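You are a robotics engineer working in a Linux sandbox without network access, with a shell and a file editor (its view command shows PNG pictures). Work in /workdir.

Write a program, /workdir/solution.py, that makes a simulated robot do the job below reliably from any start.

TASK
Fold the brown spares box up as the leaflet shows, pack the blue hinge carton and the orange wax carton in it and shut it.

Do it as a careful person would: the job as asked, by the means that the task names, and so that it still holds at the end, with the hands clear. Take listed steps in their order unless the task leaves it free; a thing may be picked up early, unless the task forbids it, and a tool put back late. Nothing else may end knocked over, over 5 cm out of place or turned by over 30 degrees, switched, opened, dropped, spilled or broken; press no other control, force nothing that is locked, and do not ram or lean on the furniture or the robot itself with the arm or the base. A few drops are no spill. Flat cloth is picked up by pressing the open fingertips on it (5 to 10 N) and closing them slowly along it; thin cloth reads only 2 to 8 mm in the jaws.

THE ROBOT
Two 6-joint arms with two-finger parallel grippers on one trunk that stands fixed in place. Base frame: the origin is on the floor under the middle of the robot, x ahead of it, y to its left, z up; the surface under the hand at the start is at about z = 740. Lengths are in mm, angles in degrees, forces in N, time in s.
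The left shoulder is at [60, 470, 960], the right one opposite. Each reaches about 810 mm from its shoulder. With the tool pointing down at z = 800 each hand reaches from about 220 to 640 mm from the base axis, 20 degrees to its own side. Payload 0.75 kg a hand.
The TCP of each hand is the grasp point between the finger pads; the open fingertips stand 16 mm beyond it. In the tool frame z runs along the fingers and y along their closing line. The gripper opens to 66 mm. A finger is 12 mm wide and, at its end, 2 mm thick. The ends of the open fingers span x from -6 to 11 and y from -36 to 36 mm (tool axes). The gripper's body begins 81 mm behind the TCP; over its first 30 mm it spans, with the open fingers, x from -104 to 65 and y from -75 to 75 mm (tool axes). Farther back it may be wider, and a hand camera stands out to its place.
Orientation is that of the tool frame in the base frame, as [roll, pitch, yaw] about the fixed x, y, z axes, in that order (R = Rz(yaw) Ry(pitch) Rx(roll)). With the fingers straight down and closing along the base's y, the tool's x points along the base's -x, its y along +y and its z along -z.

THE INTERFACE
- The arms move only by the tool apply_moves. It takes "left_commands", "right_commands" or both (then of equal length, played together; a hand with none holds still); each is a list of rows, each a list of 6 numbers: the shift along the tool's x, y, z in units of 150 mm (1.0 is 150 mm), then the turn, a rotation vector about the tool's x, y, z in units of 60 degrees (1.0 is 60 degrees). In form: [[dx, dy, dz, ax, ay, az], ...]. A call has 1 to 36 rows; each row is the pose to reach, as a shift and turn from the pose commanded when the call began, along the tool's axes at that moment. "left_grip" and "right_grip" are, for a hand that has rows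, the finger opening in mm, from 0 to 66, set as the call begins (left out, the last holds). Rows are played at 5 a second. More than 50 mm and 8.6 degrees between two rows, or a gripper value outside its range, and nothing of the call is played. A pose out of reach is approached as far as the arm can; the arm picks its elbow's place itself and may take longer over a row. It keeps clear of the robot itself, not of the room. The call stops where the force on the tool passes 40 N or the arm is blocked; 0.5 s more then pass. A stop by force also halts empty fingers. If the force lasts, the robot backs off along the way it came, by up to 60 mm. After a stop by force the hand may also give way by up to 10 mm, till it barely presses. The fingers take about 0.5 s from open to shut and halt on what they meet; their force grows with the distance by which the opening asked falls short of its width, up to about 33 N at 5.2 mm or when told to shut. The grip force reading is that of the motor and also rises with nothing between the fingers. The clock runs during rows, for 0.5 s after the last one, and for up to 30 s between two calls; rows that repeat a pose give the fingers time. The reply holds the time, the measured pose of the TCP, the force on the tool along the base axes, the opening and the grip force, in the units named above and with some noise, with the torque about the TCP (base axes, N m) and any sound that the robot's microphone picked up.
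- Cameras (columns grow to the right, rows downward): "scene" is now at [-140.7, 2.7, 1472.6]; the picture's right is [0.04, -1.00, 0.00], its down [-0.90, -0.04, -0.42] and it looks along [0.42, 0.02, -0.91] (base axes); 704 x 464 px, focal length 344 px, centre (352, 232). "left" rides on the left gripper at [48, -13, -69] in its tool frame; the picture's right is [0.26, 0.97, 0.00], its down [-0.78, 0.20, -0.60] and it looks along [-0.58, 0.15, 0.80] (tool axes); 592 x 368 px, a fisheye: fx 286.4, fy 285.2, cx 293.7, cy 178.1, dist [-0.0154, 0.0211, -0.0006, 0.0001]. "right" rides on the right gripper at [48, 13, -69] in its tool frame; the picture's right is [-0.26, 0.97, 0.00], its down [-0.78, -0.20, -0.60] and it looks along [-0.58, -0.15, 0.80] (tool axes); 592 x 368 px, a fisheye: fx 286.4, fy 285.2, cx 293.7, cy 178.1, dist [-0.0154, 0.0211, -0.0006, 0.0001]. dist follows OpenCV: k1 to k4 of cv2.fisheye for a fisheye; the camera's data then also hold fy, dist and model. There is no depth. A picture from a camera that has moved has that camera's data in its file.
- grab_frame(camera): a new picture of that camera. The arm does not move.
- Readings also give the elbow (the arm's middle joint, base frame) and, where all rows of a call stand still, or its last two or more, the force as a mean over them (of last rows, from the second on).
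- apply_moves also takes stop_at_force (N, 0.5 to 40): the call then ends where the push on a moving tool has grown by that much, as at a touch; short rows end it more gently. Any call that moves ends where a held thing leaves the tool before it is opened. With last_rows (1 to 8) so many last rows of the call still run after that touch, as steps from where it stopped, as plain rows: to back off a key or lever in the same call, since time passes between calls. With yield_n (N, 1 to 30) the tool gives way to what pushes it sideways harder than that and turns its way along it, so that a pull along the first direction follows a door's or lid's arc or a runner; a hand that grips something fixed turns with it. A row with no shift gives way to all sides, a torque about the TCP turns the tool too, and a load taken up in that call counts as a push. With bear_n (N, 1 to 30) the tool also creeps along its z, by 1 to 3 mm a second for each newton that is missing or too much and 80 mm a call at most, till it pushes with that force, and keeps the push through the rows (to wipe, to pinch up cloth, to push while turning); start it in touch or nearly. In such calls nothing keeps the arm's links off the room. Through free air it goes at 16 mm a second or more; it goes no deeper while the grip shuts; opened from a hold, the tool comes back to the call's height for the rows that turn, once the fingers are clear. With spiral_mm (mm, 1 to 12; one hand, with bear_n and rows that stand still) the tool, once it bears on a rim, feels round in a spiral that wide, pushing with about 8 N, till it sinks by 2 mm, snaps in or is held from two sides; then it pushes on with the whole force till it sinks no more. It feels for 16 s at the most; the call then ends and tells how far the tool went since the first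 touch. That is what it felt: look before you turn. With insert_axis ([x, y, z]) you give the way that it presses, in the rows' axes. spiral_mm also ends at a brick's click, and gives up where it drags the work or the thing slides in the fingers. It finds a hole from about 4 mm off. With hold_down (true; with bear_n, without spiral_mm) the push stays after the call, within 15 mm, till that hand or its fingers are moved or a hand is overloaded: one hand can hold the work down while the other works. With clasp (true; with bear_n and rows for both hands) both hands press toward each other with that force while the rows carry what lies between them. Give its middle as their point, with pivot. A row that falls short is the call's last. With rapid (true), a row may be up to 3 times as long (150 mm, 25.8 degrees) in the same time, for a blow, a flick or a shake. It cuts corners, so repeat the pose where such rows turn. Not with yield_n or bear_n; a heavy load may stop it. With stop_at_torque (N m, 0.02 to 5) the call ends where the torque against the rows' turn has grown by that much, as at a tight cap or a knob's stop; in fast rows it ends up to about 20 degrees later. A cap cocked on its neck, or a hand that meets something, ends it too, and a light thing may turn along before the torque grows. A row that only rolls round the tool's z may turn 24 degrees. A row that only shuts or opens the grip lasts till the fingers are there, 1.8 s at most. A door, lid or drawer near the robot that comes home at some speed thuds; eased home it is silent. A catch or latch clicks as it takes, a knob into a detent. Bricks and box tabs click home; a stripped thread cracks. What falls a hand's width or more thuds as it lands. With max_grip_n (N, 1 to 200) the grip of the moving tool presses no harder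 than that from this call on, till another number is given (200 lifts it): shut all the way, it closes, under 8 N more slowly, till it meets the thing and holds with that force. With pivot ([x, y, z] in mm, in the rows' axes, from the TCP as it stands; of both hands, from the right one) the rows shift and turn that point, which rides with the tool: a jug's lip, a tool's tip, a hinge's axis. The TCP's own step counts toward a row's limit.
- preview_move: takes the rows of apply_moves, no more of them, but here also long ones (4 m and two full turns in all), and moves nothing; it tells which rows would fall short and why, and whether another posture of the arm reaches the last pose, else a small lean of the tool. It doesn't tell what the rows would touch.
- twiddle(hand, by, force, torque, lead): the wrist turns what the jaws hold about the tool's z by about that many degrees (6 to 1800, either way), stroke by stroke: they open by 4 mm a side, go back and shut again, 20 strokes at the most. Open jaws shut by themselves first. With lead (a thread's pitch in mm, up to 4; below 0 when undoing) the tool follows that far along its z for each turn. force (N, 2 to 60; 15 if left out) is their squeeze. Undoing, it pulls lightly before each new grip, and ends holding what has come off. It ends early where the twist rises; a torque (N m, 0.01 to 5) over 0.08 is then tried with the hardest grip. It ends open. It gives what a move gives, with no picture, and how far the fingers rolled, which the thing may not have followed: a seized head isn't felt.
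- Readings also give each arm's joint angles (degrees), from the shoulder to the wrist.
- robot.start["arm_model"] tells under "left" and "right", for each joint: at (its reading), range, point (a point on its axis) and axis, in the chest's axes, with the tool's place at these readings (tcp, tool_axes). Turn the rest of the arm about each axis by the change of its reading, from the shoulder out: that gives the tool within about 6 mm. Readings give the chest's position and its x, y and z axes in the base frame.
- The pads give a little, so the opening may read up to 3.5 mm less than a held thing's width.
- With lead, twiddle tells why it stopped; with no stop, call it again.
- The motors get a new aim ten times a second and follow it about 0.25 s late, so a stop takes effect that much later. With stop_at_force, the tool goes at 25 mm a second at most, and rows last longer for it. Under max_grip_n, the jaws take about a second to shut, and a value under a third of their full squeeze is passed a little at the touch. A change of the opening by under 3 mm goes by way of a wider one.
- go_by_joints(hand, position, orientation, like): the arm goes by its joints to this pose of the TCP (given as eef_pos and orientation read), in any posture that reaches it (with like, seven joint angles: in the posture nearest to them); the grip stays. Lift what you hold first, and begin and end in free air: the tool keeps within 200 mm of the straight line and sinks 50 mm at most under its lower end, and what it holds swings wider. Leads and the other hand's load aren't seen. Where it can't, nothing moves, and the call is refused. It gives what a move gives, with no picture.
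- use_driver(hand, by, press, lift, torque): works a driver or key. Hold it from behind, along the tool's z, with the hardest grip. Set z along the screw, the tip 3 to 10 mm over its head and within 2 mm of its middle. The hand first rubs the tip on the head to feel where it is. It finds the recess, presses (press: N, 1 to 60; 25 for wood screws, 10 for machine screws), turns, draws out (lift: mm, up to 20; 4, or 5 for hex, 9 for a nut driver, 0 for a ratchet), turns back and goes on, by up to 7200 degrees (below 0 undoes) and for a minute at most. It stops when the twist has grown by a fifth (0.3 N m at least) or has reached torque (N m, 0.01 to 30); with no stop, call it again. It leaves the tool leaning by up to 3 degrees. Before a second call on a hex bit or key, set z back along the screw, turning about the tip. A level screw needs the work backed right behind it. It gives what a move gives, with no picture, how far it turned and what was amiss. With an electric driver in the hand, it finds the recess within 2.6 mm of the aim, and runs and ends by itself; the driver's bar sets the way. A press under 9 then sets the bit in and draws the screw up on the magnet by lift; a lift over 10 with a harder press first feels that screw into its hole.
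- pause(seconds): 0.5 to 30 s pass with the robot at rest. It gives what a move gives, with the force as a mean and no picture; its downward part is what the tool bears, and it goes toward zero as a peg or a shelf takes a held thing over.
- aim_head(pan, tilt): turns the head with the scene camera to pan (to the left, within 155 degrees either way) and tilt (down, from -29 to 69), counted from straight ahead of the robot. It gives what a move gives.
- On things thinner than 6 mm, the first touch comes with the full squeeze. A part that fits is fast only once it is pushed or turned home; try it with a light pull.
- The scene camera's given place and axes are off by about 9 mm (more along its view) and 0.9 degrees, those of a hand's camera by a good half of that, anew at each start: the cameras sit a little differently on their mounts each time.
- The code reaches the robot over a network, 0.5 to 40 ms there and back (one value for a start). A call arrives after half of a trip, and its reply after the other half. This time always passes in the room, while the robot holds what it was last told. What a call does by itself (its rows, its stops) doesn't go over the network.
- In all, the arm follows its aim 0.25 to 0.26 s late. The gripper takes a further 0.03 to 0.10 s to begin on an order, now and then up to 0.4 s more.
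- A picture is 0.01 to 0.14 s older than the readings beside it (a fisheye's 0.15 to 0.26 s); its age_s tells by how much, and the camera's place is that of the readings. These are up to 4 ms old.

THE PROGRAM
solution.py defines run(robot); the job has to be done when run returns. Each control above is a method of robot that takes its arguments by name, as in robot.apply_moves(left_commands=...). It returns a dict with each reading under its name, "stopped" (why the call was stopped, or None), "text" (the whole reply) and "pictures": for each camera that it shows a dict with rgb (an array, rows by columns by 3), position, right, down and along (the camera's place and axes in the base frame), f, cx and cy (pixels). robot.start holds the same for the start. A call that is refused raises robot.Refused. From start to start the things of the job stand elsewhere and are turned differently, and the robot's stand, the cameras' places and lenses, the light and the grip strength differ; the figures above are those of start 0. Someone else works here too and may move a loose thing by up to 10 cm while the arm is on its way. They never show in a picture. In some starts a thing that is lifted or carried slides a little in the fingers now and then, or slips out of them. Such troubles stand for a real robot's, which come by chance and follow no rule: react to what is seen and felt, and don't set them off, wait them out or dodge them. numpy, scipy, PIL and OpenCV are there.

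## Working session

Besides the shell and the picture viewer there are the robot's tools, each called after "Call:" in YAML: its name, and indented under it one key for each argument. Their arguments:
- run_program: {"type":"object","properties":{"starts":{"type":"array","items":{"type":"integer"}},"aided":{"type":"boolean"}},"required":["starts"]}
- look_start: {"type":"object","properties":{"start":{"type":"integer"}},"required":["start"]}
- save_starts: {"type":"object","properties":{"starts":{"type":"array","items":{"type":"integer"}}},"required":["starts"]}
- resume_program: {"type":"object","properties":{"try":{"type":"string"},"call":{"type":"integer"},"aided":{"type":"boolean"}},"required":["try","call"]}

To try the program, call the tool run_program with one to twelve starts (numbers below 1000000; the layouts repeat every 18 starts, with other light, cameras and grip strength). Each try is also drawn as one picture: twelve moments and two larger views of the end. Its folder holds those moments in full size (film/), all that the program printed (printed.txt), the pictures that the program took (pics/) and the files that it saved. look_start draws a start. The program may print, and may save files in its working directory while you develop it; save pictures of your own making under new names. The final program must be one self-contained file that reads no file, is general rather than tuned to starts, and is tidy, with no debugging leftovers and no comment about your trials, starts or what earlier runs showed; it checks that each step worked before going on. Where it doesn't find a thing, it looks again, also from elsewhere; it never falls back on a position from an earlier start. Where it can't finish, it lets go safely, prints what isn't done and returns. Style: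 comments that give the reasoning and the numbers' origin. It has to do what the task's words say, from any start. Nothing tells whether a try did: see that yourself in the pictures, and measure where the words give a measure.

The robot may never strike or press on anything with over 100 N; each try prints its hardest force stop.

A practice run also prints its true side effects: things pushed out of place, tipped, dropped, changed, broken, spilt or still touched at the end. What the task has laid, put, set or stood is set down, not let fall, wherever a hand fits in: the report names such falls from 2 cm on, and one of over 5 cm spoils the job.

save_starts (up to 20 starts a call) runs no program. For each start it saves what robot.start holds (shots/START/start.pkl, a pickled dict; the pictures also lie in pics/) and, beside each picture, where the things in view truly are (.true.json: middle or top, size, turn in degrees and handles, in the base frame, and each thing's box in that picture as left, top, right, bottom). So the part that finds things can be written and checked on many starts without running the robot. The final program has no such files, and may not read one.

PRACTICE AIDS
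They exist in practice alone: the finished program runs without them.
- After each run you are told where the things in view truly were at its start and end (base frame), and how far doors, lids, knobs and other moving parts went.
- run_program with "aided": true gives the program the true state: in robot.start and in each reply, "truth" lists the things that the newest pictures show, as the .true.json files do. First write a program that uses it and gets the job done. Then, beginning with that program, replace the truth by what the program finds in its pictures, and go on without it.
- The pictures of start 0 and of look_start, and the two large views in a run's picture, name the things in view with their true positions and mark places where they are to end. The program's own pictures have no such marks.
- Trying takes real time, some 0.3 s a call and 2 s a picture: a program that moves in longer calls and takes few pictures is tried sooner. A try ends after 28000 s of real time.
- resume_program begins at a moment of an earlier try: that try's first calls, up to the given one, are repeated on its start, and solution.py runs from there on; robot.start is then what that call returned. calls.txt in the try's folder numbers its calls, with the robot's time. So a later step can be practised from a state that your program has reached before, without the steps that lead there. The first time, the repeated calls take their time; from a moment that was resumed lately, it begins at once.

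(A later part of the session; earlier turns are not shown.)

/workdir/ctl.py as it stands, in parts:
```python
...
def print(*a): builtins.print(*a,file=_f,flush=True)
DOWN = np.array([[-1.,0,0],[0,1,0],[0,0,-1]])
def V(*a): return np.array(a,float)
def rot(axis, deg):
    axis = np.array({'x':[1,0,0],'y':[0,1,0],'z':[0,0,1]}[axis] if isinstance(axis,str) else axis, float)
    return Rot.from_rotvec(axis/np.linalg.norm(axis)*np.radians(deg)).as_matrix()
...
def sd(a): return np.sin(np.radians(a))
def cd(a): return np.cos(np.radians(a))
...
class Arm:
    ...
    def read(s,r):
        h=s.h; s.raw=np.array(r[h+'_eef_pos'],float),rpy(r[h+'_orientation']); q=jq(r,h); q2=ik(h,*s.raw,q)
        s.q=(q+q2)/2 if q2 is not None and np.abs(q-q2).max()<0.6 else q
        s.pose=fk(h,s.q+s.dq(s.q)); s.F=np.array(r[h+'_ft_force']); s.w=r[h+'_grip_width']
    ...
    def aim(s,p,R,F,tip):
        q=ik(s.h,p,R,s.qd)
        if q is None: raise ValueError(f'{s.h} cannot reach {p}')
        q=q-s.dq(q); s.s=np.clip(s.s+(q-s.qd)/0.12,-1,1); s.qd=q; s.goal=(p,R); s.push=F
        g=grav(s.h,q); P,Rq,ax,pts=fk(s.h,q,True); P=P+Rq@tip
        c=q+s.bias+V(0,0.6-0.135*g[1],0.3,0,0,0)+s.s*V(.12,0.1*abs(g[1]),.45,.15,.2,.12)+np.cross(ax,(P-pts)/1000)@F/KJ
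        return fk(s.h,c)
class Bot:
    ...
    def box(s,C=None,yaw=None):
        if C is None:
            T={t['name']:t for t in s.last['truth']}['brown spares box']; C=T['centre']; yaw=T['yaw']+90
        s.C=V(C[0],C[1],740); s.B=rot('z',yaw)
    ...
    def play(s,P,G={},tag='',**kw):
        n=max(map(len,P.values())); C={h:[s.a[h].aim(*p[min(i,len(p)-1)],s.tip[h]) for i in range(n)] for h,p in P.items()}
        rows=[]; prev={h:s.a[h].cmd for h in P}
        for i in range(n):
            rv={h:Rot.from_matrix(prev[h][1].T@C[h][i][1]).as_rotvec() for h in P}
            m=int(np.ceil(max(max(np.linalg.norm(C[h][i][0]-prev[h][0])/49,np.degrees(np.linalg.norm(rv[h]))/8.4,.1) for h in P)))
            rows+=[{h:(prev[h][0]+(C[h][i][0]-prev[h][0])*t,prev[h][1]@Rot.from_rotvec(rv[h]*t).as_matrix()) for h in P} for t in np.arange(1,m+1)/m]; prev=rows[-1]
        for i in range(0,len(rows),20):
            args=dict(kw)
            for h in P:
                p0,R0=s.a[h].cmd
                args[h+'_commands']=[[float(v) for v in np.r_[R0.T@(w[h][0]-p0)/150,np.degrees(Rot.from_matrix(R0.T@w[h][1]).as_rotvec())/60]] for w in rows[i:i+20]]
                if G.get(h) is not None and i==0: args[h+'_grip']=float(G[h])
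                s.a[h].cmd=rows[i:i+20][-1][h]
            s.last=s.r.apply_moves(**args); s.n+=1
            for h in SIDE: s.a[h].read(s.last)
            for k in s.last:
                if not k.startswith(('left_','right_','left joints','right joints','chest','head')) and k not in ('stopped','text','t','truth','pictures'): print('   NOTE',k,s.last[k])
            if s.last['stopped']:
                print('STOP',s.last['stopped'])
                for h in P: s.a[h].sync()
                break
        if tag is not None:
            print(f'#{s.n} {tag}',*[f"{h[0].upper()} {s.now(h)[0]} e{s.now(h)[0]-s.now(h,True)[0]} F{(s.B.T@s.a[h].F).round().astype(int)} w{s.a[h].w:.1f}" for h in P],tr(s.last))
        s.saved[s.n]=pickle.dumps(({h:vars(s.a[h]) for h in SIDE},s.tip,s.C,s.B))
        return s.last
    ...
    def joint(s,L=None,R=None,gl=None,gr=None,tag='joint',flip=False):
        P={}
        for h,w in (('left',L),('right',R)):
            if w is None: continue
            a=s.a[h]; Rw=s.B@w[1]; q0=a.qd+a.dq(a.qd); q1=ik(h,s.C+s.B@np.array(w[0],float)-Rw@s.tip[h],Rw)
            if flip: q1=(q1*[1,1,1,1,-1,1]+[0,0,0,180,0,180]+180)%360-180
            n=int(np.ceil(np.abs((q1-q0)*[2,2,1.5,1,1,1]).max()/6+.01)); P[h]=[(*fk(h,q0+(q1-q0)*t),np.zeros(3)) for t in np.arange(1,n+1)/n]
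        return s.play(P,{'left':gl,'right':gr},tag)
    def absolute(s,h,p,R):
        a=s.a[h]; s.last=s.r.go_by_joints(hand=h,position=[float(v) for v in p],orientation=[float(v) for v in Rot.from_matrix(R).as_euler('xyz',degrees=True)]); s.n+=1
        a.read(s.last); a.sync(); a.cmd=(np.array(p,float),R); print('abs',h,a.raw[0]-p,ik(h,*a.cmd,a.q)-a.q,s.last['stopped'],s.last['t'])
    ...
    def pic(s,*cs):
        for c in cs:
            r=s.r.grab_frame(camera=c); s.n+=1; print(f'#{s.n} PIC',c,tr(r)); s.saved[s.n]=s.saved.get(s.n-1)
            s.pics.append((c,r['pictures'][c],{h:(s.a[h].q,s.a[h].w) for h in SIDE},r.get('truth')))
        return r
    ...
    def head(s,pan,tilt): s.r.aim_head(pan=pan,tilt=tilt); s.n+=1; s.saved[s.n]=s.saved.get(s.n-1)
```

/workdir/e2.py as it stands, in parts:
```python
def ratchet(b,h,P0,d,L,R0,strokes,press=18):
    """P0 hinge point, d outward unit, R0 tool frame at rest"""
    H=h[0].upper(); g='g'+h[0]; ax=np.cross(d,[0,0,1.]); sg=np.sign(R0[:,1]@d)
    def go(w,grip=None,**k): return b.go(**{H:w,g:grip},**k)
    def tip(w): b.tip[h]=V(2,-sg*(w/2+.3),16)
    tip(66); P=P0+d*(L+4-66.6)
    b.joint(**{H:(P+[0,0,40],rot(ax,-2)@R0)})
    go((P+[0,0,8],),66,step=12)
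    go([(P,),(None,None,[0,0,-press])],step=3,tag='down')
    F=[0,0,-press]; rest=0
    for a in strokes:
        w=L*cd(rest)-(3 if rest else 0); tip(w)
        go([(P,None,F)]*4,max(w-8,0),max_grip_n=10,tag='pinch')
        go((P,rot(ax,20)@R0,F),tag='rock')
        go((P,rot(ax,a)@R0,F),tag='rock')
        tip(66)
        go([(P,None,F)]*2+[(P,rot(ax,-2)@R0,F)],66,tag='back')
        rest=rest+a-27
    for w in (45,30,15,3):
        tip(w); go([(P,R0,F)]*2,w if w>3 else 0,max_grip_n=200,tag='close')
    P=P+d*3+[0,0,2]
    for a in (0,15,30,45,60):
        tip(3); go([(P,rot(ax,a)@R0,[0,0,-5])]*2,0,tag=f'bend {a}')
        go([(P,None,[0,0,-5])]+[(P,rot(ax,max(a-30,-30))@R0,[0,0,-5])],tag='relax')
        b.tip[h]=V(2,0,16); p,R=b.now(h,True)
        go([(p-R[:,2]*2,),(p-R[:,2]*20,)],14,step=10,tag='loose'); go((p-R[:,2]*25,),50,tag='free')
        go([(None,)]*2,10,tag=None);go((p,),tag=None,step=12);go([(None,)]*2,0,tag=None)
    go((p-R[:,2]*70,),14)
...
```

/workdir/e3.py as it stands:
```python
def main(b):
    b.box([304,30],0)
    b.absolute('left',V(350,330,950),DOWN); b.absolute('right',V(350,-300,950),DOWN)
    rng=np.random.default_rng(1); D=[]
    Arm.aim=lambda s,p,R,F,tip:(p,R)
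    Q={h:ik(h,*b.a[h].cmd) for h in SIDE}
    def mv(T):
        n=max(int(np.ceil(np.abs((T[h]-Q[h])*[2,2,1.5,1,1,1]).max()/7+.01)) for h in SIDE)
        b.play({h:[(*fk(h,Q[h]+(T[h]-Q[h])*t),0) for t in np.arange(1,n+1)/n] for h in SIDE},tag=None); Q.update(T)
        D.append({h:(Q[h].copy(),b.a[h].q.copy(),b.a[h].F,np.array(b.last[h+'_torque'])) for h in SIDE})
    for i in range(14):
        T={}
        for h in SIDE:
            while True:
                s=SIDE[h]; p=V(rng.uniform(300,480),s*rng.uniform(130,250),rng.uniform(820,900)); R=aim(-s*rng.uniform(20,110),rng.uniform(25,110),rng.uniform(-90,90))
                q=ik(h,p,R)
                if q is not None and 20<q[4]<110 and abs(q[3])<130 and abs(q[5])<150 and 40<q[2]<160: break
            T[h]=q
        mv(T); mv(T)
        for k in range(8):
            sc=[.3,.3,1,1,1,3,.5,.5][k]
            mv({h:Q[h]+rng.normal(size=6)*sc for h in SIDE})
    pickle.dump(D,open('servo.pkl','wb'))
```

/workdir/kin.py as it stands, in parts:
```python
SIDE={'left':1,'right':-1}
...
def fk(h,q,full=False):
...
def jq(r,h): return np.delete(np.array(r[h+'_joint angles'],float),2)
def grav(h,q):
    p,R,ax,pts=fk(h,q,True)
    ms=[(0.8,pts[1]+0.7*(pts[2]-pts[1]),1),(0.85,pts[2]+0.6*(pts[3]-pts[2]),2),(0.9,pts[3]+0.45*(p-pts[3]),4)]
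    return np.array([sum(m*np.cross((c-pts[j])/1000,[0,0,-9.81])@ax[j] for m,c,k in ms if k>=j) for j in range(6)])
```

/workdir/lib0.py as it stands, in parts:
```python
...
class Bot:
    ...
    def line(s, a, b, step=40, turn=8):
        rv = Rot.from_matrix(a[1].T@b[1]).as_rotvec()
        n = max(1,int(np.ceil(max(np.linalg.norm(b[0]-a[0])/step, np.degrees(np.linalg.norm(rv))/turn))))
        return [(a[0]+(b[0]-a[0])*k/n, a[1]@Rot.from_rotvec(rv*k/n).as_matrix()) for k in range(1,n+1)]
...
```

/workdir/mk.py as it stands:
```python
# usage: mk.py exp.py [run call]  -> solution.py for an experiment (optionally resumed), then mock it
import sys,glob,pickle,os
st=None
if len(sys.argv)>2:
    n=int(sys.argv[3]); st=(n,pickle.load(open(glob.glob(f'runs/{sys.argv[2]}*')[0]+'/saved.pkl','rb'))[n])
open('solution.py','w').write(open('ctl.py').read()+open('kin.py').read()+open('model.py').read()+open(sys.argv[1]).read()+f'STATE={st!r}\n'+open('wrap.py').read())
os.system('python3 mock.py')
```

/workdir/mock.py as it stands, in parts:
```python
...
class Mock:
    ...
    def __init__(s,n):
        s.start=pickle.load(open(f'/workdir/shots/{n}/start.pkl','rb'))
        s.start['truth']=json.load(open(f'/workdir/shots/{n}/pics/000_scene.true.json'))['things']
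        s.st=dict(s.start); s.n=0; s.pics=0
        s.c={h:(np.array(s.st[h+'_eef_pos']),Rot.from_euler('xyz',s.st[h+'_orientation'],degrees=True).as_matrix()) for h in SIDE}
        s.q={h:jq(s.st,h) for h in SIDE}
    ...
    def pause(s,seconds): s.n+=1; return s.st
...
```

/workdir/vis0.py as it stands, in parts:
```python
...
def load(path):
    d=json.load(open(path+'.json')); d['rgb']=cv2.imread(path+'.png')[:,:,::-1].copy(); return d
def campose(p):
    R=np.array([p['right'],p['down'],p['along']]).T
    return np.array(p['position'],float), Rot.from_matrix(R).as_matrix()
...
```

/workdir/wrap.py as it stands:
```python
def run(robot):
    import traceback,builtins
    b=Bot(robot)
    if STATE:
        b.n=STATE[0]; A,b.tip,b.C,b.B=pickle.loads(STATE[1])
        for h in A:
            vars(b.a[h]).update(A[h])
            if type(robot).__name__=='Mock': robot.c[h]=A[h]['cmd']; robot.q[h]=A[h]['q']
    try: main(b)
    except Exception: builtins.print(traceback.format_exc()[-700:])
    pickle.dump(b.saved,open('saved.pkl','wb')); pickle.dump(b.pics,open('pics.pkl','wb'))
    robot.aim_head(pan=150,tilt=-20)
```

```bash
cd /workdir && cat > t.py <<'E'
import numpy as np,pickle
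exec(open('kin.py').read())
import cv2
np.set_printoptions(precision=3,suppress=True,linewidth=200)
from scipy.optimize import least_squares
img=np.full((640,1260,3),255,'uint8')
cols=[(255,0,0),(255,150,0),(0,0,255),(0,160,255)];k=0
for run in ('013_start3','013_start7'):
    D=pickle.load(open(f'runs/{run}/servo.pkl','rb'))
    for h in SIDE:
        C=np.array([d[h][0] for d in D]);Q=np.array([d[h][1] for d in D]);G=np.array([grav(h,q) for q in Q])
        tau=[]
        for d in D:
            p,R,ax,pts=fk(h,d[h][1],True); tau.append(np.cross(ax,(p-pts)/1000)@d[h][2]+ax@d[h][3])
        tau=np.array(tau)
        for j in range(6):
            def sim(x):
                o=[]
                for i in range(1,len(C)):
                    m=C[i,j]+x[0]+x[1]*G[i,j]; f=abs(x[2]+x[3]*abs(G[i,j]))
                    if i%10: o.append(np.clip(Q[i-1,j],m-f,m+f)-Q[i,j])
                return np.r_[o,x*0.02]
            r=least_squares(sim,[0,0,.2,0],loss='soft_l1',f_scale=.05)
            A=np.c_[(C-Q)[:,j],G[:,j],np.ones(len(C))]; co=np.linalg.lstsq(A,tau[:,j],rcond=None)[0]
            print(run[-1],h[0],j,r.x,'rms %.3f'%np.std(r.fun),'G %.1f..%.1f'%(G[:,j].min(),G[:,j].max()),'tau',co,'%.2f'%np.std(A@co-tau[:,j]))
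            gs=max(np.abs(G[:,j]).max(),1e-3) if 0 else [1,9,5,1,1,1][j]
            for i in range(len(C)):
                x=G[i,j]/gs if j not in(0,5) else i/140*2-1
                cv2.circle(img,(int(j%3*420+210+x*200),int(j//3*320+160-(Q-C)[i,j]*[300,80,120,300,300,300][j])),2 if i%10 else 1,cols[k],-1)
            cv2.line(img,(j%3*420,j//3*320+160),(j%3*420+410,j//3*320+160),(0,0,0))
        k+=1
cv2.imwrite('v/a.png',img)
E
python3 t.py
```

```text
3 l 0 [0.008 0.    0.166 0.   ] rms 0.140 G 0.0..0.0 tau [-0.393  0.    -0.024] 0.47
3 l 1 [ 0.416  0.07  -0.025  0.104] rms 0.138 G 4.7..9.9 tau [-1.501  0.152 -1.955] 1.17
3 l 2 [-0.748  0.358  0.658 -0.056] rms 0.251 G 2.3..3.9 tau [-3.531 -0.736  0.993] 1.59
3 l 3 [-0.11   0.831  0.238 -0.243] rms 0.228 G -0.4..0.1 tau [-0.106  0.307  0.032] 0.23
3 l 4 [0.006 0.524 0.197 0.135] rms 0.182 G -0.5..0.3 tau [1.181 0.044 0.047] 1.41
3 l 5 [ 0.079 -0.     0.17   0.   ] rms 0.287 G 0.0..0.0 tau [-0.044  0.    -0.003] 0.07
3 r 0 [-0.052  0.     0.165  0.   ] rms 0.116 G 0.0..0.0 tau [-0.808  0.     0.102] 0.67
3 r 1 [0.196 0.114 0.35  0.061] rms 0.105 G 5.4..9.6 tau [-1.047 -0.174  0.897] 0.87
3 r 2 [-0.384  0.23   0.641 -0.098] rms 0.218 G 2.5..3.9 tau [-4.385 -1.06   2.215] 1.74
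3 r 3 [0.04  0.889 0.185 0.067] rms 0.242 G -0.5..0.2 tau [-0.025  0.659  0.   ] 0.26
3 r 4 [ 0.027  0.068  0.314 -0.286] rms 0.225 G -0.5..0.4 tau [-0.116 -1.368 -0.018] 1.54
3 r 5 [-0.043  0.     0.141  0.   ] rms 0.298 G 0.0..0.0 tau [ 0.037  0.    -0.006] 0.07
7 l 0 [-0.016  0.     0.143  0.   ] rms 0.097 G 0.0..0.0 tau [-0.374  0.    -0.013] 0.46
7 l 1 [-0.039  0.137  0.14   0.086] rms 0.072 G 4.7..9.9 tau [-1.494  0.026 -1.04 ] 1.15
7 l 2 [-0.301  0.222  0.285  0.022] rms 0.154 G 2.3..3.9 tau [-5.406 -0.34  -1.082] 1.28
7 l 3 [-0.061  0.579  0.151  0.156] rms 0.214 G -0.4..0.1 tau [-0.053  0.529  0.025] 0.23
7 l 4 [0.022 0.555 0.21  0.13 ] rms 0.156 G -0.5..0.3 tau [-1.112 -1.043  0.148] 1.46
7 l 5 [0.048 0.    0.133 0.   ] rms 0.256 G 0.0..0.0 tau [ 0.016  0.    -0.001] 0.06
7 r 0 [-0.062  0.     0.167  0.   ] rms 0.088 G 0.0..0.0 tau [-0.491  0.     0.09 ] 0.67
7 r 1 [ 0.18   0.111 -0.073  0.108] rms 0.084 G 5.4..9.6 tau [-1.002 -0.186  1.015] 0.97
7 r 2 [-0.025  0.124  0.544 -0.052] rms 0.144 G 2.5..3.9 tau [-5.609 -1.579  3.122] 1.29
7 r 3 [ 0.019  0.813  0.252 -0.002] rms 0.192 G -0.5..0.2 tau [-0.04   0.449  0.008] 0.28
7 r 4 [ 0.052  0.227  0.287 -0.123] rms 0.163 G -0.5..0.4 tau [ 0.476 -0.854  0.032] 1.53
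7 r 5 [-0.08   0.     0.245  0.   ] rms 0.253 G 0.0..0.0 tau [ 0.015  0.    -0.001] 0.07
```

View /workdir/v/a.png

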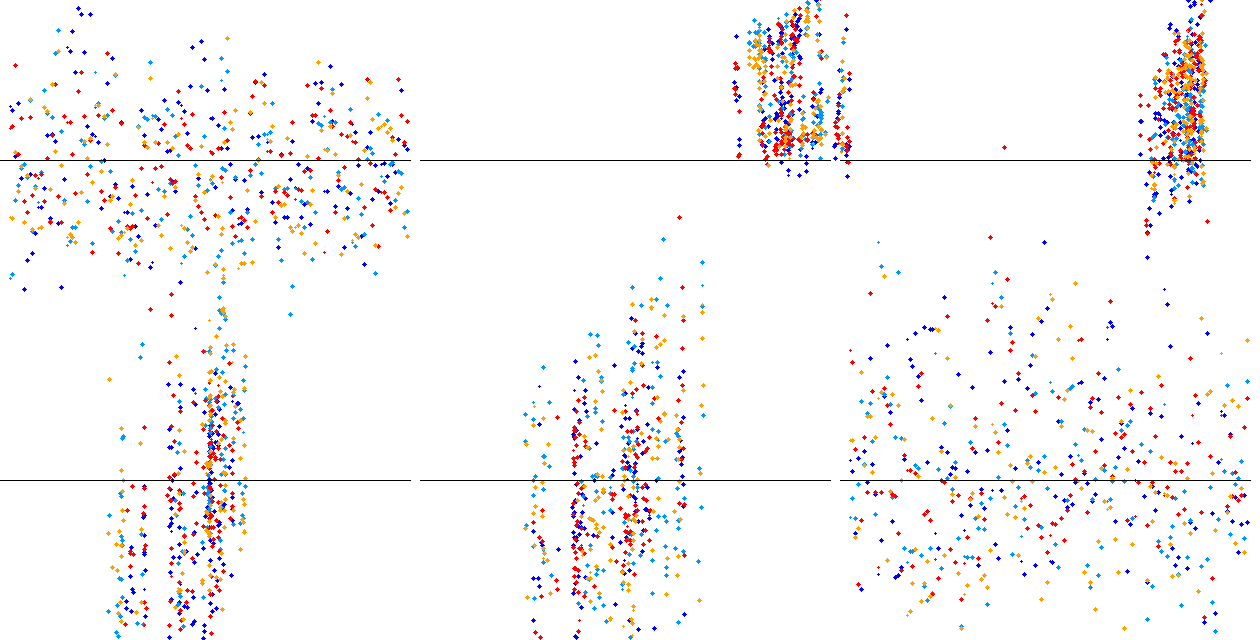

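```bash
cd /workdir && cat > t.py <<'E'
from vis0 import *
exec(open('kin.py').read())
np.set_printoptions(precision=3,suppress=True,linewidth=200)
D=pickle.load(open(f'runs/013_start7/servo.pkl','rb'))
for h in SIDE:
    Q=np.array([d[h][1] for d in D]); C=np.array([d[h][0] for d in D]); print(np.median(abs(Q[1::10]-Q[0::10]),0))
    print(np.c_[(C-C[21])[21:30,3:],(Q-C[21])[21:30,3:]])
L=pickle.load(open('runs/008_start3/log.pkl','rb'))
o=[];m=[]
for h,p,r,c in L:
    if p is None or h!='left': continue
    P=np.array(r[h+'_eef_pos']);R=Rot.from_euler('xyz',r[h+'_orientation'],degrees=True).as_matrix(); q=jq(r,h)
    P2,R2=fk(h,q); cp=campose(p)
    o.append(np.r_[P-P2,np.degrees(Rot.from_matrix(R2.T@R).as_rotvec())])
    m.append(np.r_[R.T@(cp[0]-P),np.degrees(Rot.from_matrix(R.T@cp[1]).as_rotvec()),R2.T@(cp[0]-P2),np.degrees(Rot.from_matrix(R2.T@cp[1]).as_rotvec())])
print(np.std(o,0),np.std(m,0)); print(r[h+'_joint angles'],r[h+'_orientation'],r[h+'_eef_pos'],[k for k in r])
E
python3 t.py
```

```text
[0.011 0.018 0.029 0.075 0.014 0.039]
[[ 0.     0.     0.    -0.054  0.042  0.032]
 [ 0.097 -0.102 -0.018  0.084 -0.017 -0.305]
 [ 0.283 -0.63  -0.327  0.101 -0.098 -0.307]
 [ 3.383 -1.329 -1.057  3.014 -1.014 -0.746]
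 [ 3.822 -1.129 -1.732  3.414 -1.143 -1.379]
 [ 4.49   0.655 -2.042  4.301  0.441 -2.158]
 [ 7.346 -0.247  2.269  7.004 -0.307  2.163]
 [ 7.025 -0.701  2.076  6.991 -0.725  1.942]
 [ 6.357 -0.382  2.061  6.585 -0.521  1.678]]
[0.008 0.018 0.033 0.104 0.024 0.018]
[[ 0.     0.     0.     0.282 -0.422 -0.439]
 [-0.141 -0.261  0.023  0.281 -0.286 -0.323]
 [-0.157  0.009 -0.251  0.285 -0.193 -0.481]
 [ 0.469  0.864 -0.701  0.565  0.725 -0.689]
 [ 1.471  1.008  0.081  1.516  0.89  -0.323]
 [ 0.769  1.146 -0.21   1.013  1.148 -0.556]
 [ 0.425 -3.058 -0.315  0.672 -2.615 -0.587]
 [ 0.332 -3.318  0.154  0.662 -3.124 -0.235]
 [ 0.462 -3.868  0.45   0.377 -3.402  0.655]]
[0.287 0.229 0.28  0.042 0.043 0.052] [0.539 0.611 0.409 0.041 0.054 0.033 0.492 0.547 0.494 0.052 0.07  0.054]
[50.9, 44.0, 0.0, 64.0, 19.1, 89.7, 2.0] [161.5, -18.2, -131.3] [311.6, -56.4, 862.2] ['stopped', 'text', 't', 'left_eef_pos', 'left_orientation', 'left_ft_force', 'left_mean force', 'left_torque', 'left_grip_width', 'left_finger_force', 'left_joint angles', 'left_elbow', 'right_eef_pos', 'right_orientation', 'right_ft_force', 'right_mean force', 'right_torque', 'right_grip_width', 'right_finger_force', 'right_joint angles', 'right_elbow', "right joints allow a turn about the tool's z of", 'chest position', 'chest axes', 'head pan, tilt', 'truth']
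```

```bash
cd /workdir && python3 - <<'E'
s=open('ctl.py').read()
s=s.replace("c=q+s.bias+V(0,0.6-0.135*g[1],0.3,0,0,0)+s.s*V(.12,0.1*abs(g[1]),.45,.15,.2,.12)","c=q+s.bias-V(0,.132,.118,.75,.4,0)*g+s.s*V(.16,0.1*abs(g[1]),.4,.2,.22,.15)")
s=s.replace("'chest','head'))","'chest','head','stop'))").replace("print('STOP',s.last['stopped'])","print('STOP',s.last['stopped'][:80])")
open('ctl.py','w').write(s)
s=open('e2.py').read()
s=s.replace("press=18","press=14").replace("for a in (0,15,30,45,60):","for a in (0,30,55):")
open('e2.py','w').write(s)
E
python3 mk.py e2.py
```

```text
mock ok 44 calls 3 pics 50 s
```

Call:
run_program:
  starts: [3]
  aided: true

```text
start 3: the program ran to its end; ended at 59 s after 44 calls; force stops 2, the hardest at 43 N; side effects: none; picture: runs/014_start3/film.png
truly, at the start (base frame, mm): brown spares box middle [304.0, 30.0, 741.0], turned -93.0 degrees; blue hinge carton middle [433.0, 365.0, 749.0], turned 136.0 degrees; brown spares box inside top [308.0, 30.0, 743.0], turned -93.0 degrees; orange wax carton middle [458.0, -264.0, 749.0], turned 51.0 degrees; brown spares box left wall top middle [314.0, 205.0, 741.0], turned to 0.0 degrees (shut 90.0, open 0.0); brown spares box left outer wall middle [312.0, 170.0, 741.0], turned to 0.0 degrees (shut 90.0, open 0.0); brown spares box left back ear middle [408.0, 159.0, 741.0], turned to 0.0 degrees (shut 90.0, open 0.0); brown spares box left inner wall middle [316.0, 239.0, 741.0], turned to 0.0 degrees (shut 90.0, open 0.0); brown spares box right outer wall middle [296.0, -110.0, 741.0], turned to 0.0 degrees (shut 90.0, open 0.0); brown spares box right back ear middle [392.0, -110.0, 741.0], turned to 0.0 degrees (shut 90.0, open 0.0); brown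 spares box right wall top middle [294.0, -144.0, 741.0], turned to 0.0 degrees (shut 90.0, open 0.0); brown spares box right inner wall middle [292.0, -179.0, 741.0], turned to 0.0 degrees (shut 90.0, open 0.0); brown spares box right front ear middle [199.0, -99.0, 741.0], turned to -0.0 degrees (shut 90.0, open 0.0); brown spares box left front ear middle [215.0, 170.0, 741.0], turned to -0.0 degrees (shut 90.0, open 0.0); brown spares box left lid wing middle [507.0, 139.0, 741.0], turned to 0.0 degrees (shut 90.0, open 0.0); brown spares box back wall middle [402.0, 24.0, 741.0], turned to -0.0 degrees (shut 90.0, open 0.0)
truly, at the end (base frame, mm): brown spares box middle [309.0, 26.0, 742.0], turned -93.0 degrees; blue hinge carton middle [433.0, 365.0, 749.0], turned 136.0 degrees; brown spares box inside top [313.0, 26.0, 743.0], turned -93.0 degrees; orange wax carton middle [458.0, -264.0, 749.0], turned 51.0 degrees; brown spares box left outer wall middle [316.0, 166.0, 742.0], turned to 0.0 degrees (shut 90.0, open 0.0); brown spares box left wall top middle [317.0, 201.0, 742.0], turned to -0.2 degrees (shut 90.0, open 0.0); brown spares box left inner wall middle [319.0, 234.0, 750.0], turned to 16.4 degrees (shut 90.0, open 0.0); brown spares box left back ear middle [412.0, 156.0, 742.0], turned to 0.1 degrees (shut 90.0, open 0.0); brown spares box left front ear middle [219.0, 166.0, 742.0], turned to 0.0 degrees (shut 90.0, open 0.0); brown spares box back wall middle [407.0, 21.0, 741.0], turned to -0.0 degrees (shut 90.0, open 0.0); brown spares box front wall middle [211.0, 31.0, 742.0], turned to 0.1 degrees (shut 90.0, open 0.0); brown spares box left lid wing middle [511.0, 137.0, 742.0], turned to 0.0 degrees (shut 90.0, open 0.0); brown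 spares box right inner wall middle [298.0, -182.0, 742.0], turned to 0.1 degrees (shut 90.0, open 0.0); brown spares box lid middle [503.0, 17.0, 742.0], turned to 0.0 degrees (shut 90.0, open 0.0); brown spares box right wall top middle [300.0, -148.0, 742.0], turned to 0.1 degrees (shut 90.0, open 0.0); brown spares box right back ear middle [398.0, -113.0, 742.0], turned to 0.3 degrees (shut 90.0, open 0.0)
truly, parts that move: brown spares box left wall top turns from 90 (shut) to 0 (open) degrees: 0 at the start, -4 to 1.1 on the way, -0.2 at the end; brown spares box left outer wall turns from 90 (shut) to 0 (open) degrees: 0 at the start, -1.2 to 0.2 on the way, 0 at the end; brown spares box left back ear turns from 90 (shut) to 0 (open) degrees: 0 at the start, 0 to 0.1 on the way, 0.1 at the end; brown spares box left inner wall turns from 90 (shut) to 0 (open) degrees: 0 at the start, 0 to 76 on the way, 16.4 at the end; brown spares box right outer wall turns from 90 (shut) to 0 (open) degrees: 0 at the start, 0 to 0.3 on the way, 0.1 at the end; brown spares box right back ear turns from 90 (shut) to 0 (open) degrees: 0 at the start, 0 to 0.3 on the way, 0.3 at the end; brown spares box right wall top turns from 90 (shut) to 0 (open) degrees: 0 at the start, 0 to 0.1 on the way, 0.1 at the end; brown spares box right inner wall turns from 90 (shut) to 0 (open) degrees: 0 at the start, 0 to 0.1 on the way, 0.1 at the end
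```

```bash
cd /workdir && cat runs/014*/log.txt | cut -c1-170
```

```text
abs left [-1.2 -0.8 -6.2] [-0.1 -1.2  0.1 -0.2 -0.2 -0.2] None 2.5
abs right [-2.1  0.3 -7.8] [-0.2 -1.2 -0.2 -0.  -0.  -0.1] None 4.0
#4 PIC scene box 304,30,741 y-3 t0 
#5 joint L [  1.2 178.3  43. ] e[ 1.2  1.2 -0. ] F[ 1 -1  5] w66.0 box 304,30,741 y-3 t0 
#6  L [  0.5 177.8   9.7] e[ 0.5  0.7 -1.3] F[ 2 -2  4] w66.0 box 304,30,741 y-3 t0 
#7 down L [  0.1 177.6   4.9] e[0.1 0.5 1.9] F[-7  7 30] w65.8 box 304,30,742 y-3 t0 
#8 pinch L [  0.  177.3   4.9] e[0.  0.2 1.9] F[-10  10  30] w60.7 box 304,30,742 y-3 t0 liw=1 
#9 rock L [ -0.3 176.6   4.9] e[-0.3 -0.5  1.9] F[-4  6 24] w60.0 box 304,30,742 y-3 t0 liw=22 lwt=1 
#10 rock L [  0.5 176.7   4.4] e[ 0.5 -0.4  1.4] F[-7  9 28] w57.8 box 304,30,742 y-3 t0 liw=56 lwt=1 
#11 back L [  0.7 178.5   5.1] e[0.7 1.4 2.1] F[ 5 -3 13] w65.8 box 304,30,742 y-3 t0 liw=20 lwt=-1 
#12 pinch L [  0.8 180.6   5. ] e[0.8 3.5 2. ] F[-7  7 23] w54.7 box 304,30,742 y-3 t0 liw=20 lwt=-1 
#13 rock L [  0.5 179.8   5.5] e[0.5 2.7 2.5] F[-9 12 28] w54.0 box 304,30,742 y-3 t0 liw=42 
#14 rock L [  1.1 177.6   6.5] e[1.1 0.5 3.5] F[-8 12 32] w52.8 box 304,30,742 y-3 t0 liw=76 
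STOP stopped in row 2 (left hand): the force on the tool passed its limit at 43 N (th
#15 back L [  1.4 176.    4.9] e[0. 0. 0.] F[-3  5  3] w58.8 box 304,30,742 y-3 t0 liw=37 lwt=-1 
#16 close L [  0.9 175.9   5.3] e[ 0.9 -1.2  2.3] F[ 4 -4  9] w44.9 box 304,30,742 y-3 t0 liw=2 lwt=-2 
#17 close L [  2.5 183.8   5. ] e[2.5 6.7 2. ] F[-11  16  27] w30.2 box 306,27,742 y-3 t0 liw=4 low=-1 lwt=-4 
#18 close L [  4.3 185.2   5. ] e[4.3 8.1 2. ] F[-10  15  27] w16.3 box 308,25,742 y-3 t0 liw=5 low=-1 lwt=-4 
STOP stopped in row 2 (left hand): the force on the tool passed its limit at 40 N (th
#19 close L [  4.2 186.1   5.2] e[0. 0. 0.] F[-2  1  1] w0.0 box 309,24,742 y-3 t0 liw=5 low=-1 lwt=-4 
#20 bend 0 L [  1.9 180.2   6.2] e[1.9 0.1 1.2] F[-4  4  3] w0.0 box 308,18,742 y-2 t0 liw=7 low=-1 lwt=-4 
#21 relax L [  1.7 179.1   6.8] e[ 1.7 -1.   1.8] F[-2  2 12] w0.0 box 308,16,742 y-2 t0 liw=5 low=-1 lwt=-4 
#22 loose L [  2.  188.1  26.5] e[ 2.  -3.6  5.1] F[ 6 -4 -8] w13.9 box 308,20,742 y-2 t0 liw=16 lwt=-1 
#23 free L [  2.1 191.5  30.9] e[ 2.1 -2.6  5.1] F[ 7 -4 -9] w49.9 box 308,23,742 y-3 t0 liw=16 lwt=-2 
#27 bend 30 L [  2.5 177.6   6.4] e[ 2.5 -2.5  1.4] F[-6  9  5] w0.0 box 308,23,742 y-3 t0 liw=16 lwt=-2 
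#28 relax L [  2.  179.4   7.7] e[ 2.  -0.7  2.7] F[ 7 -7 -5] w0.0 box 308,24,742 y-2 t0 liw=15 lwt=-2 
#29 loose L [  1.5 180.8  27.2] e[ 1.5 -1.1  2.2] F[-1  1 -8] w13.9 box 307,30,742 y-3 t0 liw=16 lwt=-2 
#30 free L [  3.  179.4  33.9] e[ 3.  -2.5  3.9] F[ 0  0 -8] w49.9 box 307,30,742 y-3 t0 liw=16 lwt=-2 
#34 bend 55 L [  4.3 175.7  11.6] e[ 4.3 -4.4  6.6] F[-9 14 17] w0.0 box 308,29,741 y-3 t0 liw=16 lwt=-1 
#35 relax L [  2.9 178.    6.1] e[ 2.9 -2.1  1.1] F[ 7 -9 -7] w0.0 box 308,29,742 y-3 t0 liw=16 lwt=-1 
#36 loose L [  2.6 171.1  28.1] e[ 2.6 -2.2  4.2] F[ 0  0 -8] w13.9 box 309,27,742 y-3 t0 liw=16 
#37 free L [  2.4 169.4  32.8] e[ 2.4 -1.8  4.3] F[ 0  1 -8] w49.9 box 309,27,742 y-3 t0 liw=16 
#41  L [  3.2 151.8  73.9] e[ 3.2 -0.4  4.7] F[ 0  0 -7] w13.9 box 309,26,742 y-3 t0 liw=16 
#42 PIC scene box 309,26,742 y-3 t0 liw=16 
#43 PIC left box 309,26,742 y-3 t0 liw=16 
```

```bash
cd /workdir && cat >> ctl.py <<'E'
def angs(b): return {''.join(w[0] for w in t['name'][17:].split()):t['now'] for t in b.last.get('truth',[]) if 'now' in t}
def rebox(b):
    T={t['name'][17:]:t for t in b.last['truth'] if t['name'].startswith('brown')}
    if '' in T: b.box(T['']['centre'],T['']['yaw']+90)
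E
cat > e2.py <<'E'
def ratchet(b,h,name,P0,d,L,R0,strokes,press=12):
    """P0 hinge point, d outward unit, R0 tool frame at rest"""
    H=h[0].upper(); g='g'+h[0]; ax=np.cross(d,[0,0,1.]); sg=np.sign(R0[:,1]@d)
    def go(w,grip=None,**k): return b.go(**{H:w,g:grip},**k)
    def tip(w): b.tip[h]=V(2,-sg*(w/2+.3),16)
    tip(66); P=P0+d*(L+4-66.6)+[0,0,1.8]
    b.joint(**{H:(P+[0,0,40],rot(ax,-2)@R0)})
    go((P+[0,0,8],),66,step=12,tag=None)
    F=[0,0,-press]
    for a in strokes:
        go([(P,),(None,None,F)],step=3,tag='down')
        rest=angs(b)[name]; w=L*cd(rest)-(3 if rest>5 else 0); tip(w)
        go([(P,None,F)]*4,max(w-8,0),max_grip_n=10,tag='pinch')
        go((P,rot(ax,a)@R0,F),tag='rock')
        tip(66)
        go([(P,None,[0,0,-4])]*3+[(P+[0,0,2],rot(ax,-2)@R0)],66,tag='back')
    go((P+[0,0,80],))
def bend(b,h,name,P0,d,R0,a,hold=0,r=20):
    H=h[0].upper(); g='g'+h[0]; ax=np.cross(d,[0,0,1.]); b.tip[h]=V(2,0,16); rebox(b)
    def go(w,grip=None,**k): return b.go(**{H:w,g:grip},**k)
    def at(t,r,F=0): return (P0+[0,0,.5]+r*(d*cd(t)+V(0,0,sd(t))),rot(ax,max(t,40)-90)@R0,[0,0,-F])
    t=angs(b)[name]
    b.joint(**{H:at(t,85),g:30},tag=None)
    go(at(t,r),step=15,tag='in'); go([at(t,r)]*3,0,max_grip_n=200,tag='clamp')
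    go([at(x,r,3) for x in np.linspace(t,a,int((a-t)/6)+2)],tag=f'bent {a}')
    if hold: go([at(a,r,3)]*(5*hold),tag='held')
    go([at(x,r,3) for x in np.linspace(a,a-25,5)],tag='back')
    go([at(a-25,r)]*2+[at(a-25,100)],60,step=15,tag='FREE')
def main(b):
    b.box([304,30],-3.3)
    b.head(0,55)
    b.absolute('left',V(350,330,950),DOWN); b.absolute('right',V(350,-300,950),DOWN)
    b.pic('scene')
    A=(b,'left','liw',V(0,178.1,3),V(0,1,0))
    ratchet(*A,61.6,DOWN,(35,55,55))
    for a,hold in ((95,0),(95,8),(120,0),(145,0)): bend(*A,DOWN,a,hold)
    b.go(L=[(None,)]*40)
    b.pic('scene','left')
E
python3 - <<'E'
s=open('/workdir/mock.py').read()
s=s.replace("        s.st=dict(s.start); s.n=0","        s.start['truth']+=[{'name':'brown spares box '+' '.join(n),'now':0} for n in 'fw l tf rlw'.split()]\n        for t in s.start['truth']:\n            if 'now' in t: t['now']=float(os.environ.get('ANG',40))\n        s.st=dict(s.start); s.n=0")
open('/workdir/mock.py','w').write(s)
E
python3 mk.py e2.py
```

```text
mock ok 50 calls 3 pics 97 s
```

Call:
run_program:
  starts: [3]
  aided: true

```text
start 3: the program ran to its end; ended at 101 s after 50 calls; force stops 0; side effects: none; picture: runs/015_start3/film.png
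truly, at the start (base frame, mm): brown spares box middle [304.0, 30.0, 741.0], turned -93.0 degrees; blue hinge carton middle [433.0, 365.0, 749.0], turned 136.0 degrees; brown spares box inside top [308.0, 30.0, 743.0], turned -93.0 degrees; orange wax carton middle [458.0, -264.0, 749.0], turned 51.0 degrees; brown spares box left wall top middle [314.0, 205.0, 741.0], turned to 0.0 degrees (shut 90.0, open 0.0); brown spares box left outer wall middle [312.0, 170.0, 741.0], turned to 0.0 degrees (shut 90.0, open 0.0); brown spares box left back ear middle [408.0, 159.0, 741.0], turned to 0.0 degrees (shut 90.0, open 0.0); brown spares box left inner wall middle [316.0, 239.0, 741.0], turned to 0.0 degrees (shut 90.0, open 0.0); brown spares box right outer wall middle [296.0, -110.0, 741.0], turned to 0.0 degrees (shut 90.0, open 0.0); brown spares box right back ear middle [392.0, -110.0, 741.0], turned to 0.0 degrees (shut 90.0, open 0.0); brown spares box right wall top middle [294.0, -144.0, 741.0], turned to 0.0 degrees (shut 90.0, open 0.0); brown spares box right inner wall middle [292.0, -179.0, 741.0], turned to 0.0 degrees (shut 90.0, open 0.0); brown spares box right front ear middle [199.0, -99.0, 741.0], turned to -0.0 degrees (shut 90.0, open 0.0); brown spares box left front ear middle [215.0, 170.0, 741.0], turned to -0.0 degrees (shut 90.0, open 0.0); brown spares box left lid wing middle [507.0, 139.0, 741.0], turned to 0.0 degrees (shut 90.0, open 0.0); brown spares box back wall middle [402.0, 24.0, 741.0], turned to -0.0 degrees (shut 90.0, open 0.0)
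truly, at the end (base frame, mm): brown spares box middle [284.0, 8.0, 742.0], turned -96.0 degrees; blue hinge carton middle [433.0, 365.0, 749.0], turned 136.0 degrees; brown spares box inside top [288.0, 8.0, 743.0], turned -96.0 degrees; orange wax carton middle [458.0, -264.0, 749.0], turned 51.0 degrees; brown spares box left inner wall middle [303.0, 196.0, 772.0], turned to 68.7 degrees (shut 90.0, open 0.0); brown spares box left outer wall middle [298.0, 148.0, 742.0], turned to 0.7 degrees (shut 90.0, open 0.0); brown spares box left wall top middle [301.0, 182.0, 742.0], turned to 1.3 degrees (shut 90.0, open 0.0); brown spares box left back ear middle [394.0, 133.0, 742.0], turned to 0.0 degrees (shut 90.0, open 0.0); brown spares box left front ear middle [201.0, 152.0, 742.0], turned to 0.1 degrees (shut 90.0, open 0.0); brown spares box back wall middle [382.0, -1.0, 742.0], turned to -0.0 degrees (shut 90.0, open 0.0); brown spares box front wall middle [187.0, 18.0, 742.0], turned to 0.3 degrees (shut 90.0, open 0.0); brown spares box left lid wing middle [491.0, 109.0, 742.0], turned to 0.0 degrees (shut 90.0, open 0.0); brown spares box right inner wall middle [264.0, -200.0, 742.0], turned to 0.0 degrees (shut 90.0, open 0.0); brown spares box lid middle [478.0, -11.0, 742.0], turned to 0.0 degrees (shut 90.0, open 0.0); brown spares box right wall top middle [267.0, -166.0, 742.0], turned to 0.0 degrees (shut 90.0, open 0.0); brown spares box right back ear middle [367.0, -135.0, 742.0], turned to 0.2 degrees (shut 90.0, open 0.0)
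truly, parts that move: brown spares box left wall top turns from 90 (shut) to 0 (open) degrees: 0 at the start, -1.2 to 10.4 on the way, 1.3 at the end; brown spares box left outer wall turns from 90 (shut) to 0 (open) degrees: 0 at the start, -0.1 to 1.7 on the way, 0.7 at the end; brown spares box left back ear turns from 90 (shut) to 0 (open) degrees: 0 at the start, 0 to 0 on the way, 0 at the end; brown spares box left inner wall turns from 90 (shut) to 0 (open) degrees: 0 at the start, 0 to 135 on the way, 68.7 at the end; brown spares box right outer wall turns from 90 (shut) to 0 (open) degrees: 0 at the start, 0 to 0.2 on the way, 0.2 at the end; brown spares box right back ear turns from 90 (shut) to 0 (open) degrees: 0 at the start, 0 to 0.2 on the way, 0.2 at the end; brown spares box right wall top turns from 90 (shut) to 0 (open) degrees: 0 at the start, 0 to 0 on the way, 0 at the end; brown spares box right inner wall turns from 90 (shut) to 0 (open) degrees: 0 at the start, 0 to 0 on the way, 0 at the end
```

```bash
cd /workdir && cat runs/015*/log.txt | cut -c1-170
```

```text
abs left [-1.4 -0.8 -6.6] [-0.1 -1.2 -0.  -0.2 -0.1 -0.1] None 2.5
abs right [-1.8  0.4 -8.1] [-0.3 -1.3 -0.1  0.1 -0.1 -0.3] None 4.1
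#4 PIC scene box 304,30,741 y-3 t0 
#5 joint L [  0.7 178.   44.2] e[ 0.7  0.9 -0.6] F[ 1 -1  5] w66.0 box 304,30,741 y-3 t0 
#7 down L [ -0.  177.7   4.9] e[-0.   0.6  0.1] F[-1  2 23] w65.8 box 304,30,742 y-3 t0 
#8 pinch L [ -0.2 177.2   4.9] e[-0.2  0.1  0.1] F[-7  7 23] w60.5 box 304,30,742 y-3 t0 liw=1 
#9 rock L [  0.1 177.    4.8] e[ 0.1 -0.1 -0. ] F[-4  6 17] w58.3 box 304,30,742 y-3 t0 liw=35 lwt=2 
#10 back L [  0.1 177.1   6.2] e[ 0.1 -0.  -0.6] F[ 7 -6 -7] w66.0 box 304,28,742 y-3 t0 liw=11 
#11 down L [ -0.4 177.    5.1] e[-0.4 -0.1  0.3] F[ 4 -4 20] w66.0 box 304,29,742 y-3 t0 liw=11 lwt=-1 
#12 pinch L [ -0.6 178.1   4.9] e[-0.6  1.   0.1] F[ 0  1 16] w58.3 box 304,29,742 y-3 t0 liw=12 lwt=-1 
#13 rock L [ -0.2 175.9   5.5] e[-0.2 -1.2  0.7] F[-5  9 23] w56.4 box 304,29,742 y-3 t0 liw=67 lwt=1 
#14 back L [ -0.6 176.5   7.8] e[-0.6 -0.6  1. ] F[ 7 -6 -7] w66.0 box 304,29,742 y-3 t0 liw=32 
#15 down L [ -1.1 177.3   5. ] e[-1.1  0.2  0.2] F[ 0  0 21] w66.0 box 304,29,742 y-3 t0 liw=30 lwt=-1 
#16 pinch L [ -1.2 176.6   5.1] e[-1.2 -0.5  0.3] F[-6  3 21] w48.5 box 304,30,741 y-3 t0 liw=33 lwt=-1 
STOP stopped in row 4 (left hand): the held thing left the tool; the commanded pose i
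#17 rock L [ -0.7 172.4   4.7] e[0. 0. 0.] F[ 4 -4  4] w43.0 box 304,28,742 y-3 t0 liw=52 lwt=1 
#18 back L [  2.8 175.7  10.5] e[ 2.8 -1.4  3.7] F[ 7 -6 -6] w66.0 box 304,26,742 y-4 t0 liw=31 
#19  L [  3.1 175.3  87.9] e[ 3.1 -1.8  3.1] F[-1  1 -7] w66.0 box 304,26,742 y-4 t0 liw=31 
#21 in L [  2.9 193.7  18.9] e[ 2.9 -1.4  5. ] F[-5  2  6] w30.5 box 304,26,742 y-4 t0 liw=31 
#22 clamp L [  4.5 193.3  18.5] e[ 4.5 -1.8  4.6] F[-5  2  6] w1.9 box 303,25,742 y-4 t0 liw=36 low=1 lwt=2 
#23 bent 95 L [  1.6 174.5  26.4] e[ 1.6 -1.9  3. ] F[-5  6  4] w1.9 box 300,24,742 y-4 t0 liw=83 lwt=10 
#24 back L [  0.5 184.4  25.2] e[ 0.5 -0.6  2.9] F[ 7 -5 -6] w1.9 box 294,25,742 y-6 t0 liw=63 lwt=6 
#25 FREE L [  1.8 210.9 101.4] e[ 1.8 -1.4  4. ] F[ 0  0 -7] w60.2 box 294,24,742 y-5 t0 liw=40 low=1 lwt=1 
#27 in L [  2.5 192.8  21.3] e[ 2.5 -0.5  4.8] F[-5  3  6] w30.2 box 294,24,742 y-5 t0 liw=40 low=1 lwt=1 
#28 clamp L [  3.4 192.3  20.1] e[ 3.4 -1.   3.7] F[-4  3  7] w1.9 box 294,22,742 y-6 t0 liw=38 low=1 
#29 bent 95 L [  2.5 173.8  26.4] e[ 2.5 -2.6  3. ] F[-6  6  4] w1.9 box 294,21,742 y-5 t0 liw=84 lwt=9 
#31 held L [  3.2 173.6  26.7] e[ 3.2 -2.8  3.3] F[-5  5  3] w1.9 box 293,21,742 y-6 t0 liw=85 lwt=9 
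#32 back L [  2.1 184.1  25.4] e[ 2.1 -0.9  3.1] F[ 8 -5 -5] w1.9 box 287,22,742 y-7 t0 liw=64 low=1 lwt=4 
#33 FREE L [  2.8 210.7 101.4] e[ 2.8 -1.6  3.9] F[ 0  0 -8] w60.0 box 291,22,742 y-6 t0 liw=48 low=1 lwt=1 
#35 in L [  2.8 189.6  22. ] e[ 2.8 -1.8  3.5] F[-6  4  6] w30.0 box 291,22,742 y-6 t0 liw=48 low=1 lwt=1 
#36 clamp L [  4.3 189.   22.4] e[ 4.3 -2.4  4. ] F[-2  2  4] w1.9 box 291,19,743 y-6 t1 liw=45 low=1 
#37 bent 120 L [  0.7 165.7  24.8] e[ 0.7 -2.4  3.9] F[-7  9  4] w1.9 box 289,20,741 y-6 t0 liw=108 low=2 lwt=9 
#38 back L [  2.3 175.7  27. ] e[ 2.3 -0.7  3.6] F[ 8 -7 -6] w1.9 box 288,21,742 y-7 t0 liw=87 low=1 lwt=6 
#39 FREE L [  2.1 170.1 107.5] e[2.1 0.7 4.4] F[ 0  1 -8] w60.2 box 288,18,742 y-6 t0 liw=55 lwt=1 
#41 in L [  3.7 186.8  23.7] e[ 3.7 -2.9  3.9] F[-6  3  5] w30.2 box 288,18,742 y-6 t0 liw=55 lwt=1 
#42 clamp L [  5.1 186.7  23.5] e[ 5.1 -3.   3.6] F[-6  4  5] w1.9 box 288,14,743 y-6 t0 liw=52 low=1 
#43 bent 145 L [  2.1 158.2  17. ] e[ 2.1 -3.5  2. ] F[-5 10  7] w1.9 box 284,16,741 y-6 t0 liw=135 lwt=9 
#44 back L [  2.7 165.5  24.5] e[ 2.7 -2.6  3.7] F[  8 -11  -6] w1.9 box 285,16,742 y-6 t0 liw=112 low=2 lwt=5 
#45 FREE L [  1.  124.8  95.7] e[ 1.  -3.3  5.6] F[ 0  0 -7] w60.5 box 284,8,742 y-6 t0 liw=69 low=1 lwt=1 
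#47  L [  1.9 123.2  98.7] e[ 1.9 -4.9  8.6] F[ 2 -2 -4] w60.5 box 284,8,742 y-6 t0 liw=69 low=1 lwt=1 
#48 PIC scene box 284,8,742 y-6 t0 liw=69 low=1 lwt=1 
#49 PIC left box 284,8,742 y-6 t0 liw=69 low=1 lwt=1 
```

```bash
cd /workdir && python3 - <<'E'
s=open('e2.py').read()
s=s[:s.index('def main')]
s=s.replace("    if hold: go([at(a,r,3)]*(5*hold),tag='held')","    for k in range(hold):\n        r_=b.r.pause(seconds=15); b.n+=1; print('   held',[(t['name'][22:],t['now']) for t in r_['truth'] if t.get('now',0)>3])")
s=s.replace("tag='in'","tag=None").replace("tag='clamp'","tag=None").replace("np.linspace(a,a-25,5)],tag='back'","np.linspace(a,a-45,8)],tag='back'").replace("[at(a-25,r)]*2+[at(a-25,100)]","[at(a-45,r)]*2+[at(a-45,100)]")
s+='''def main(b):
    A=(b,'left','liw',V(0,178.1,3),V(0,1,0))
    for a,hold in ((145,0),(145,0),(145,1),(145,4),(155,0)): bend(*A,DOWN,a,hold,30)
    for k in range(2):
        r_=b.r.pause(seconds=20); b.n+=1; print('   free',[(t['name'][22:],t['now']) for t in r_['truth'] if t.get('now',0)>3])
'''
open('e3.py','w').write(s)
E
python3 mk.py e3.py 015 45
```

```text
mock ok 40 calls 0 pics 78 s
```

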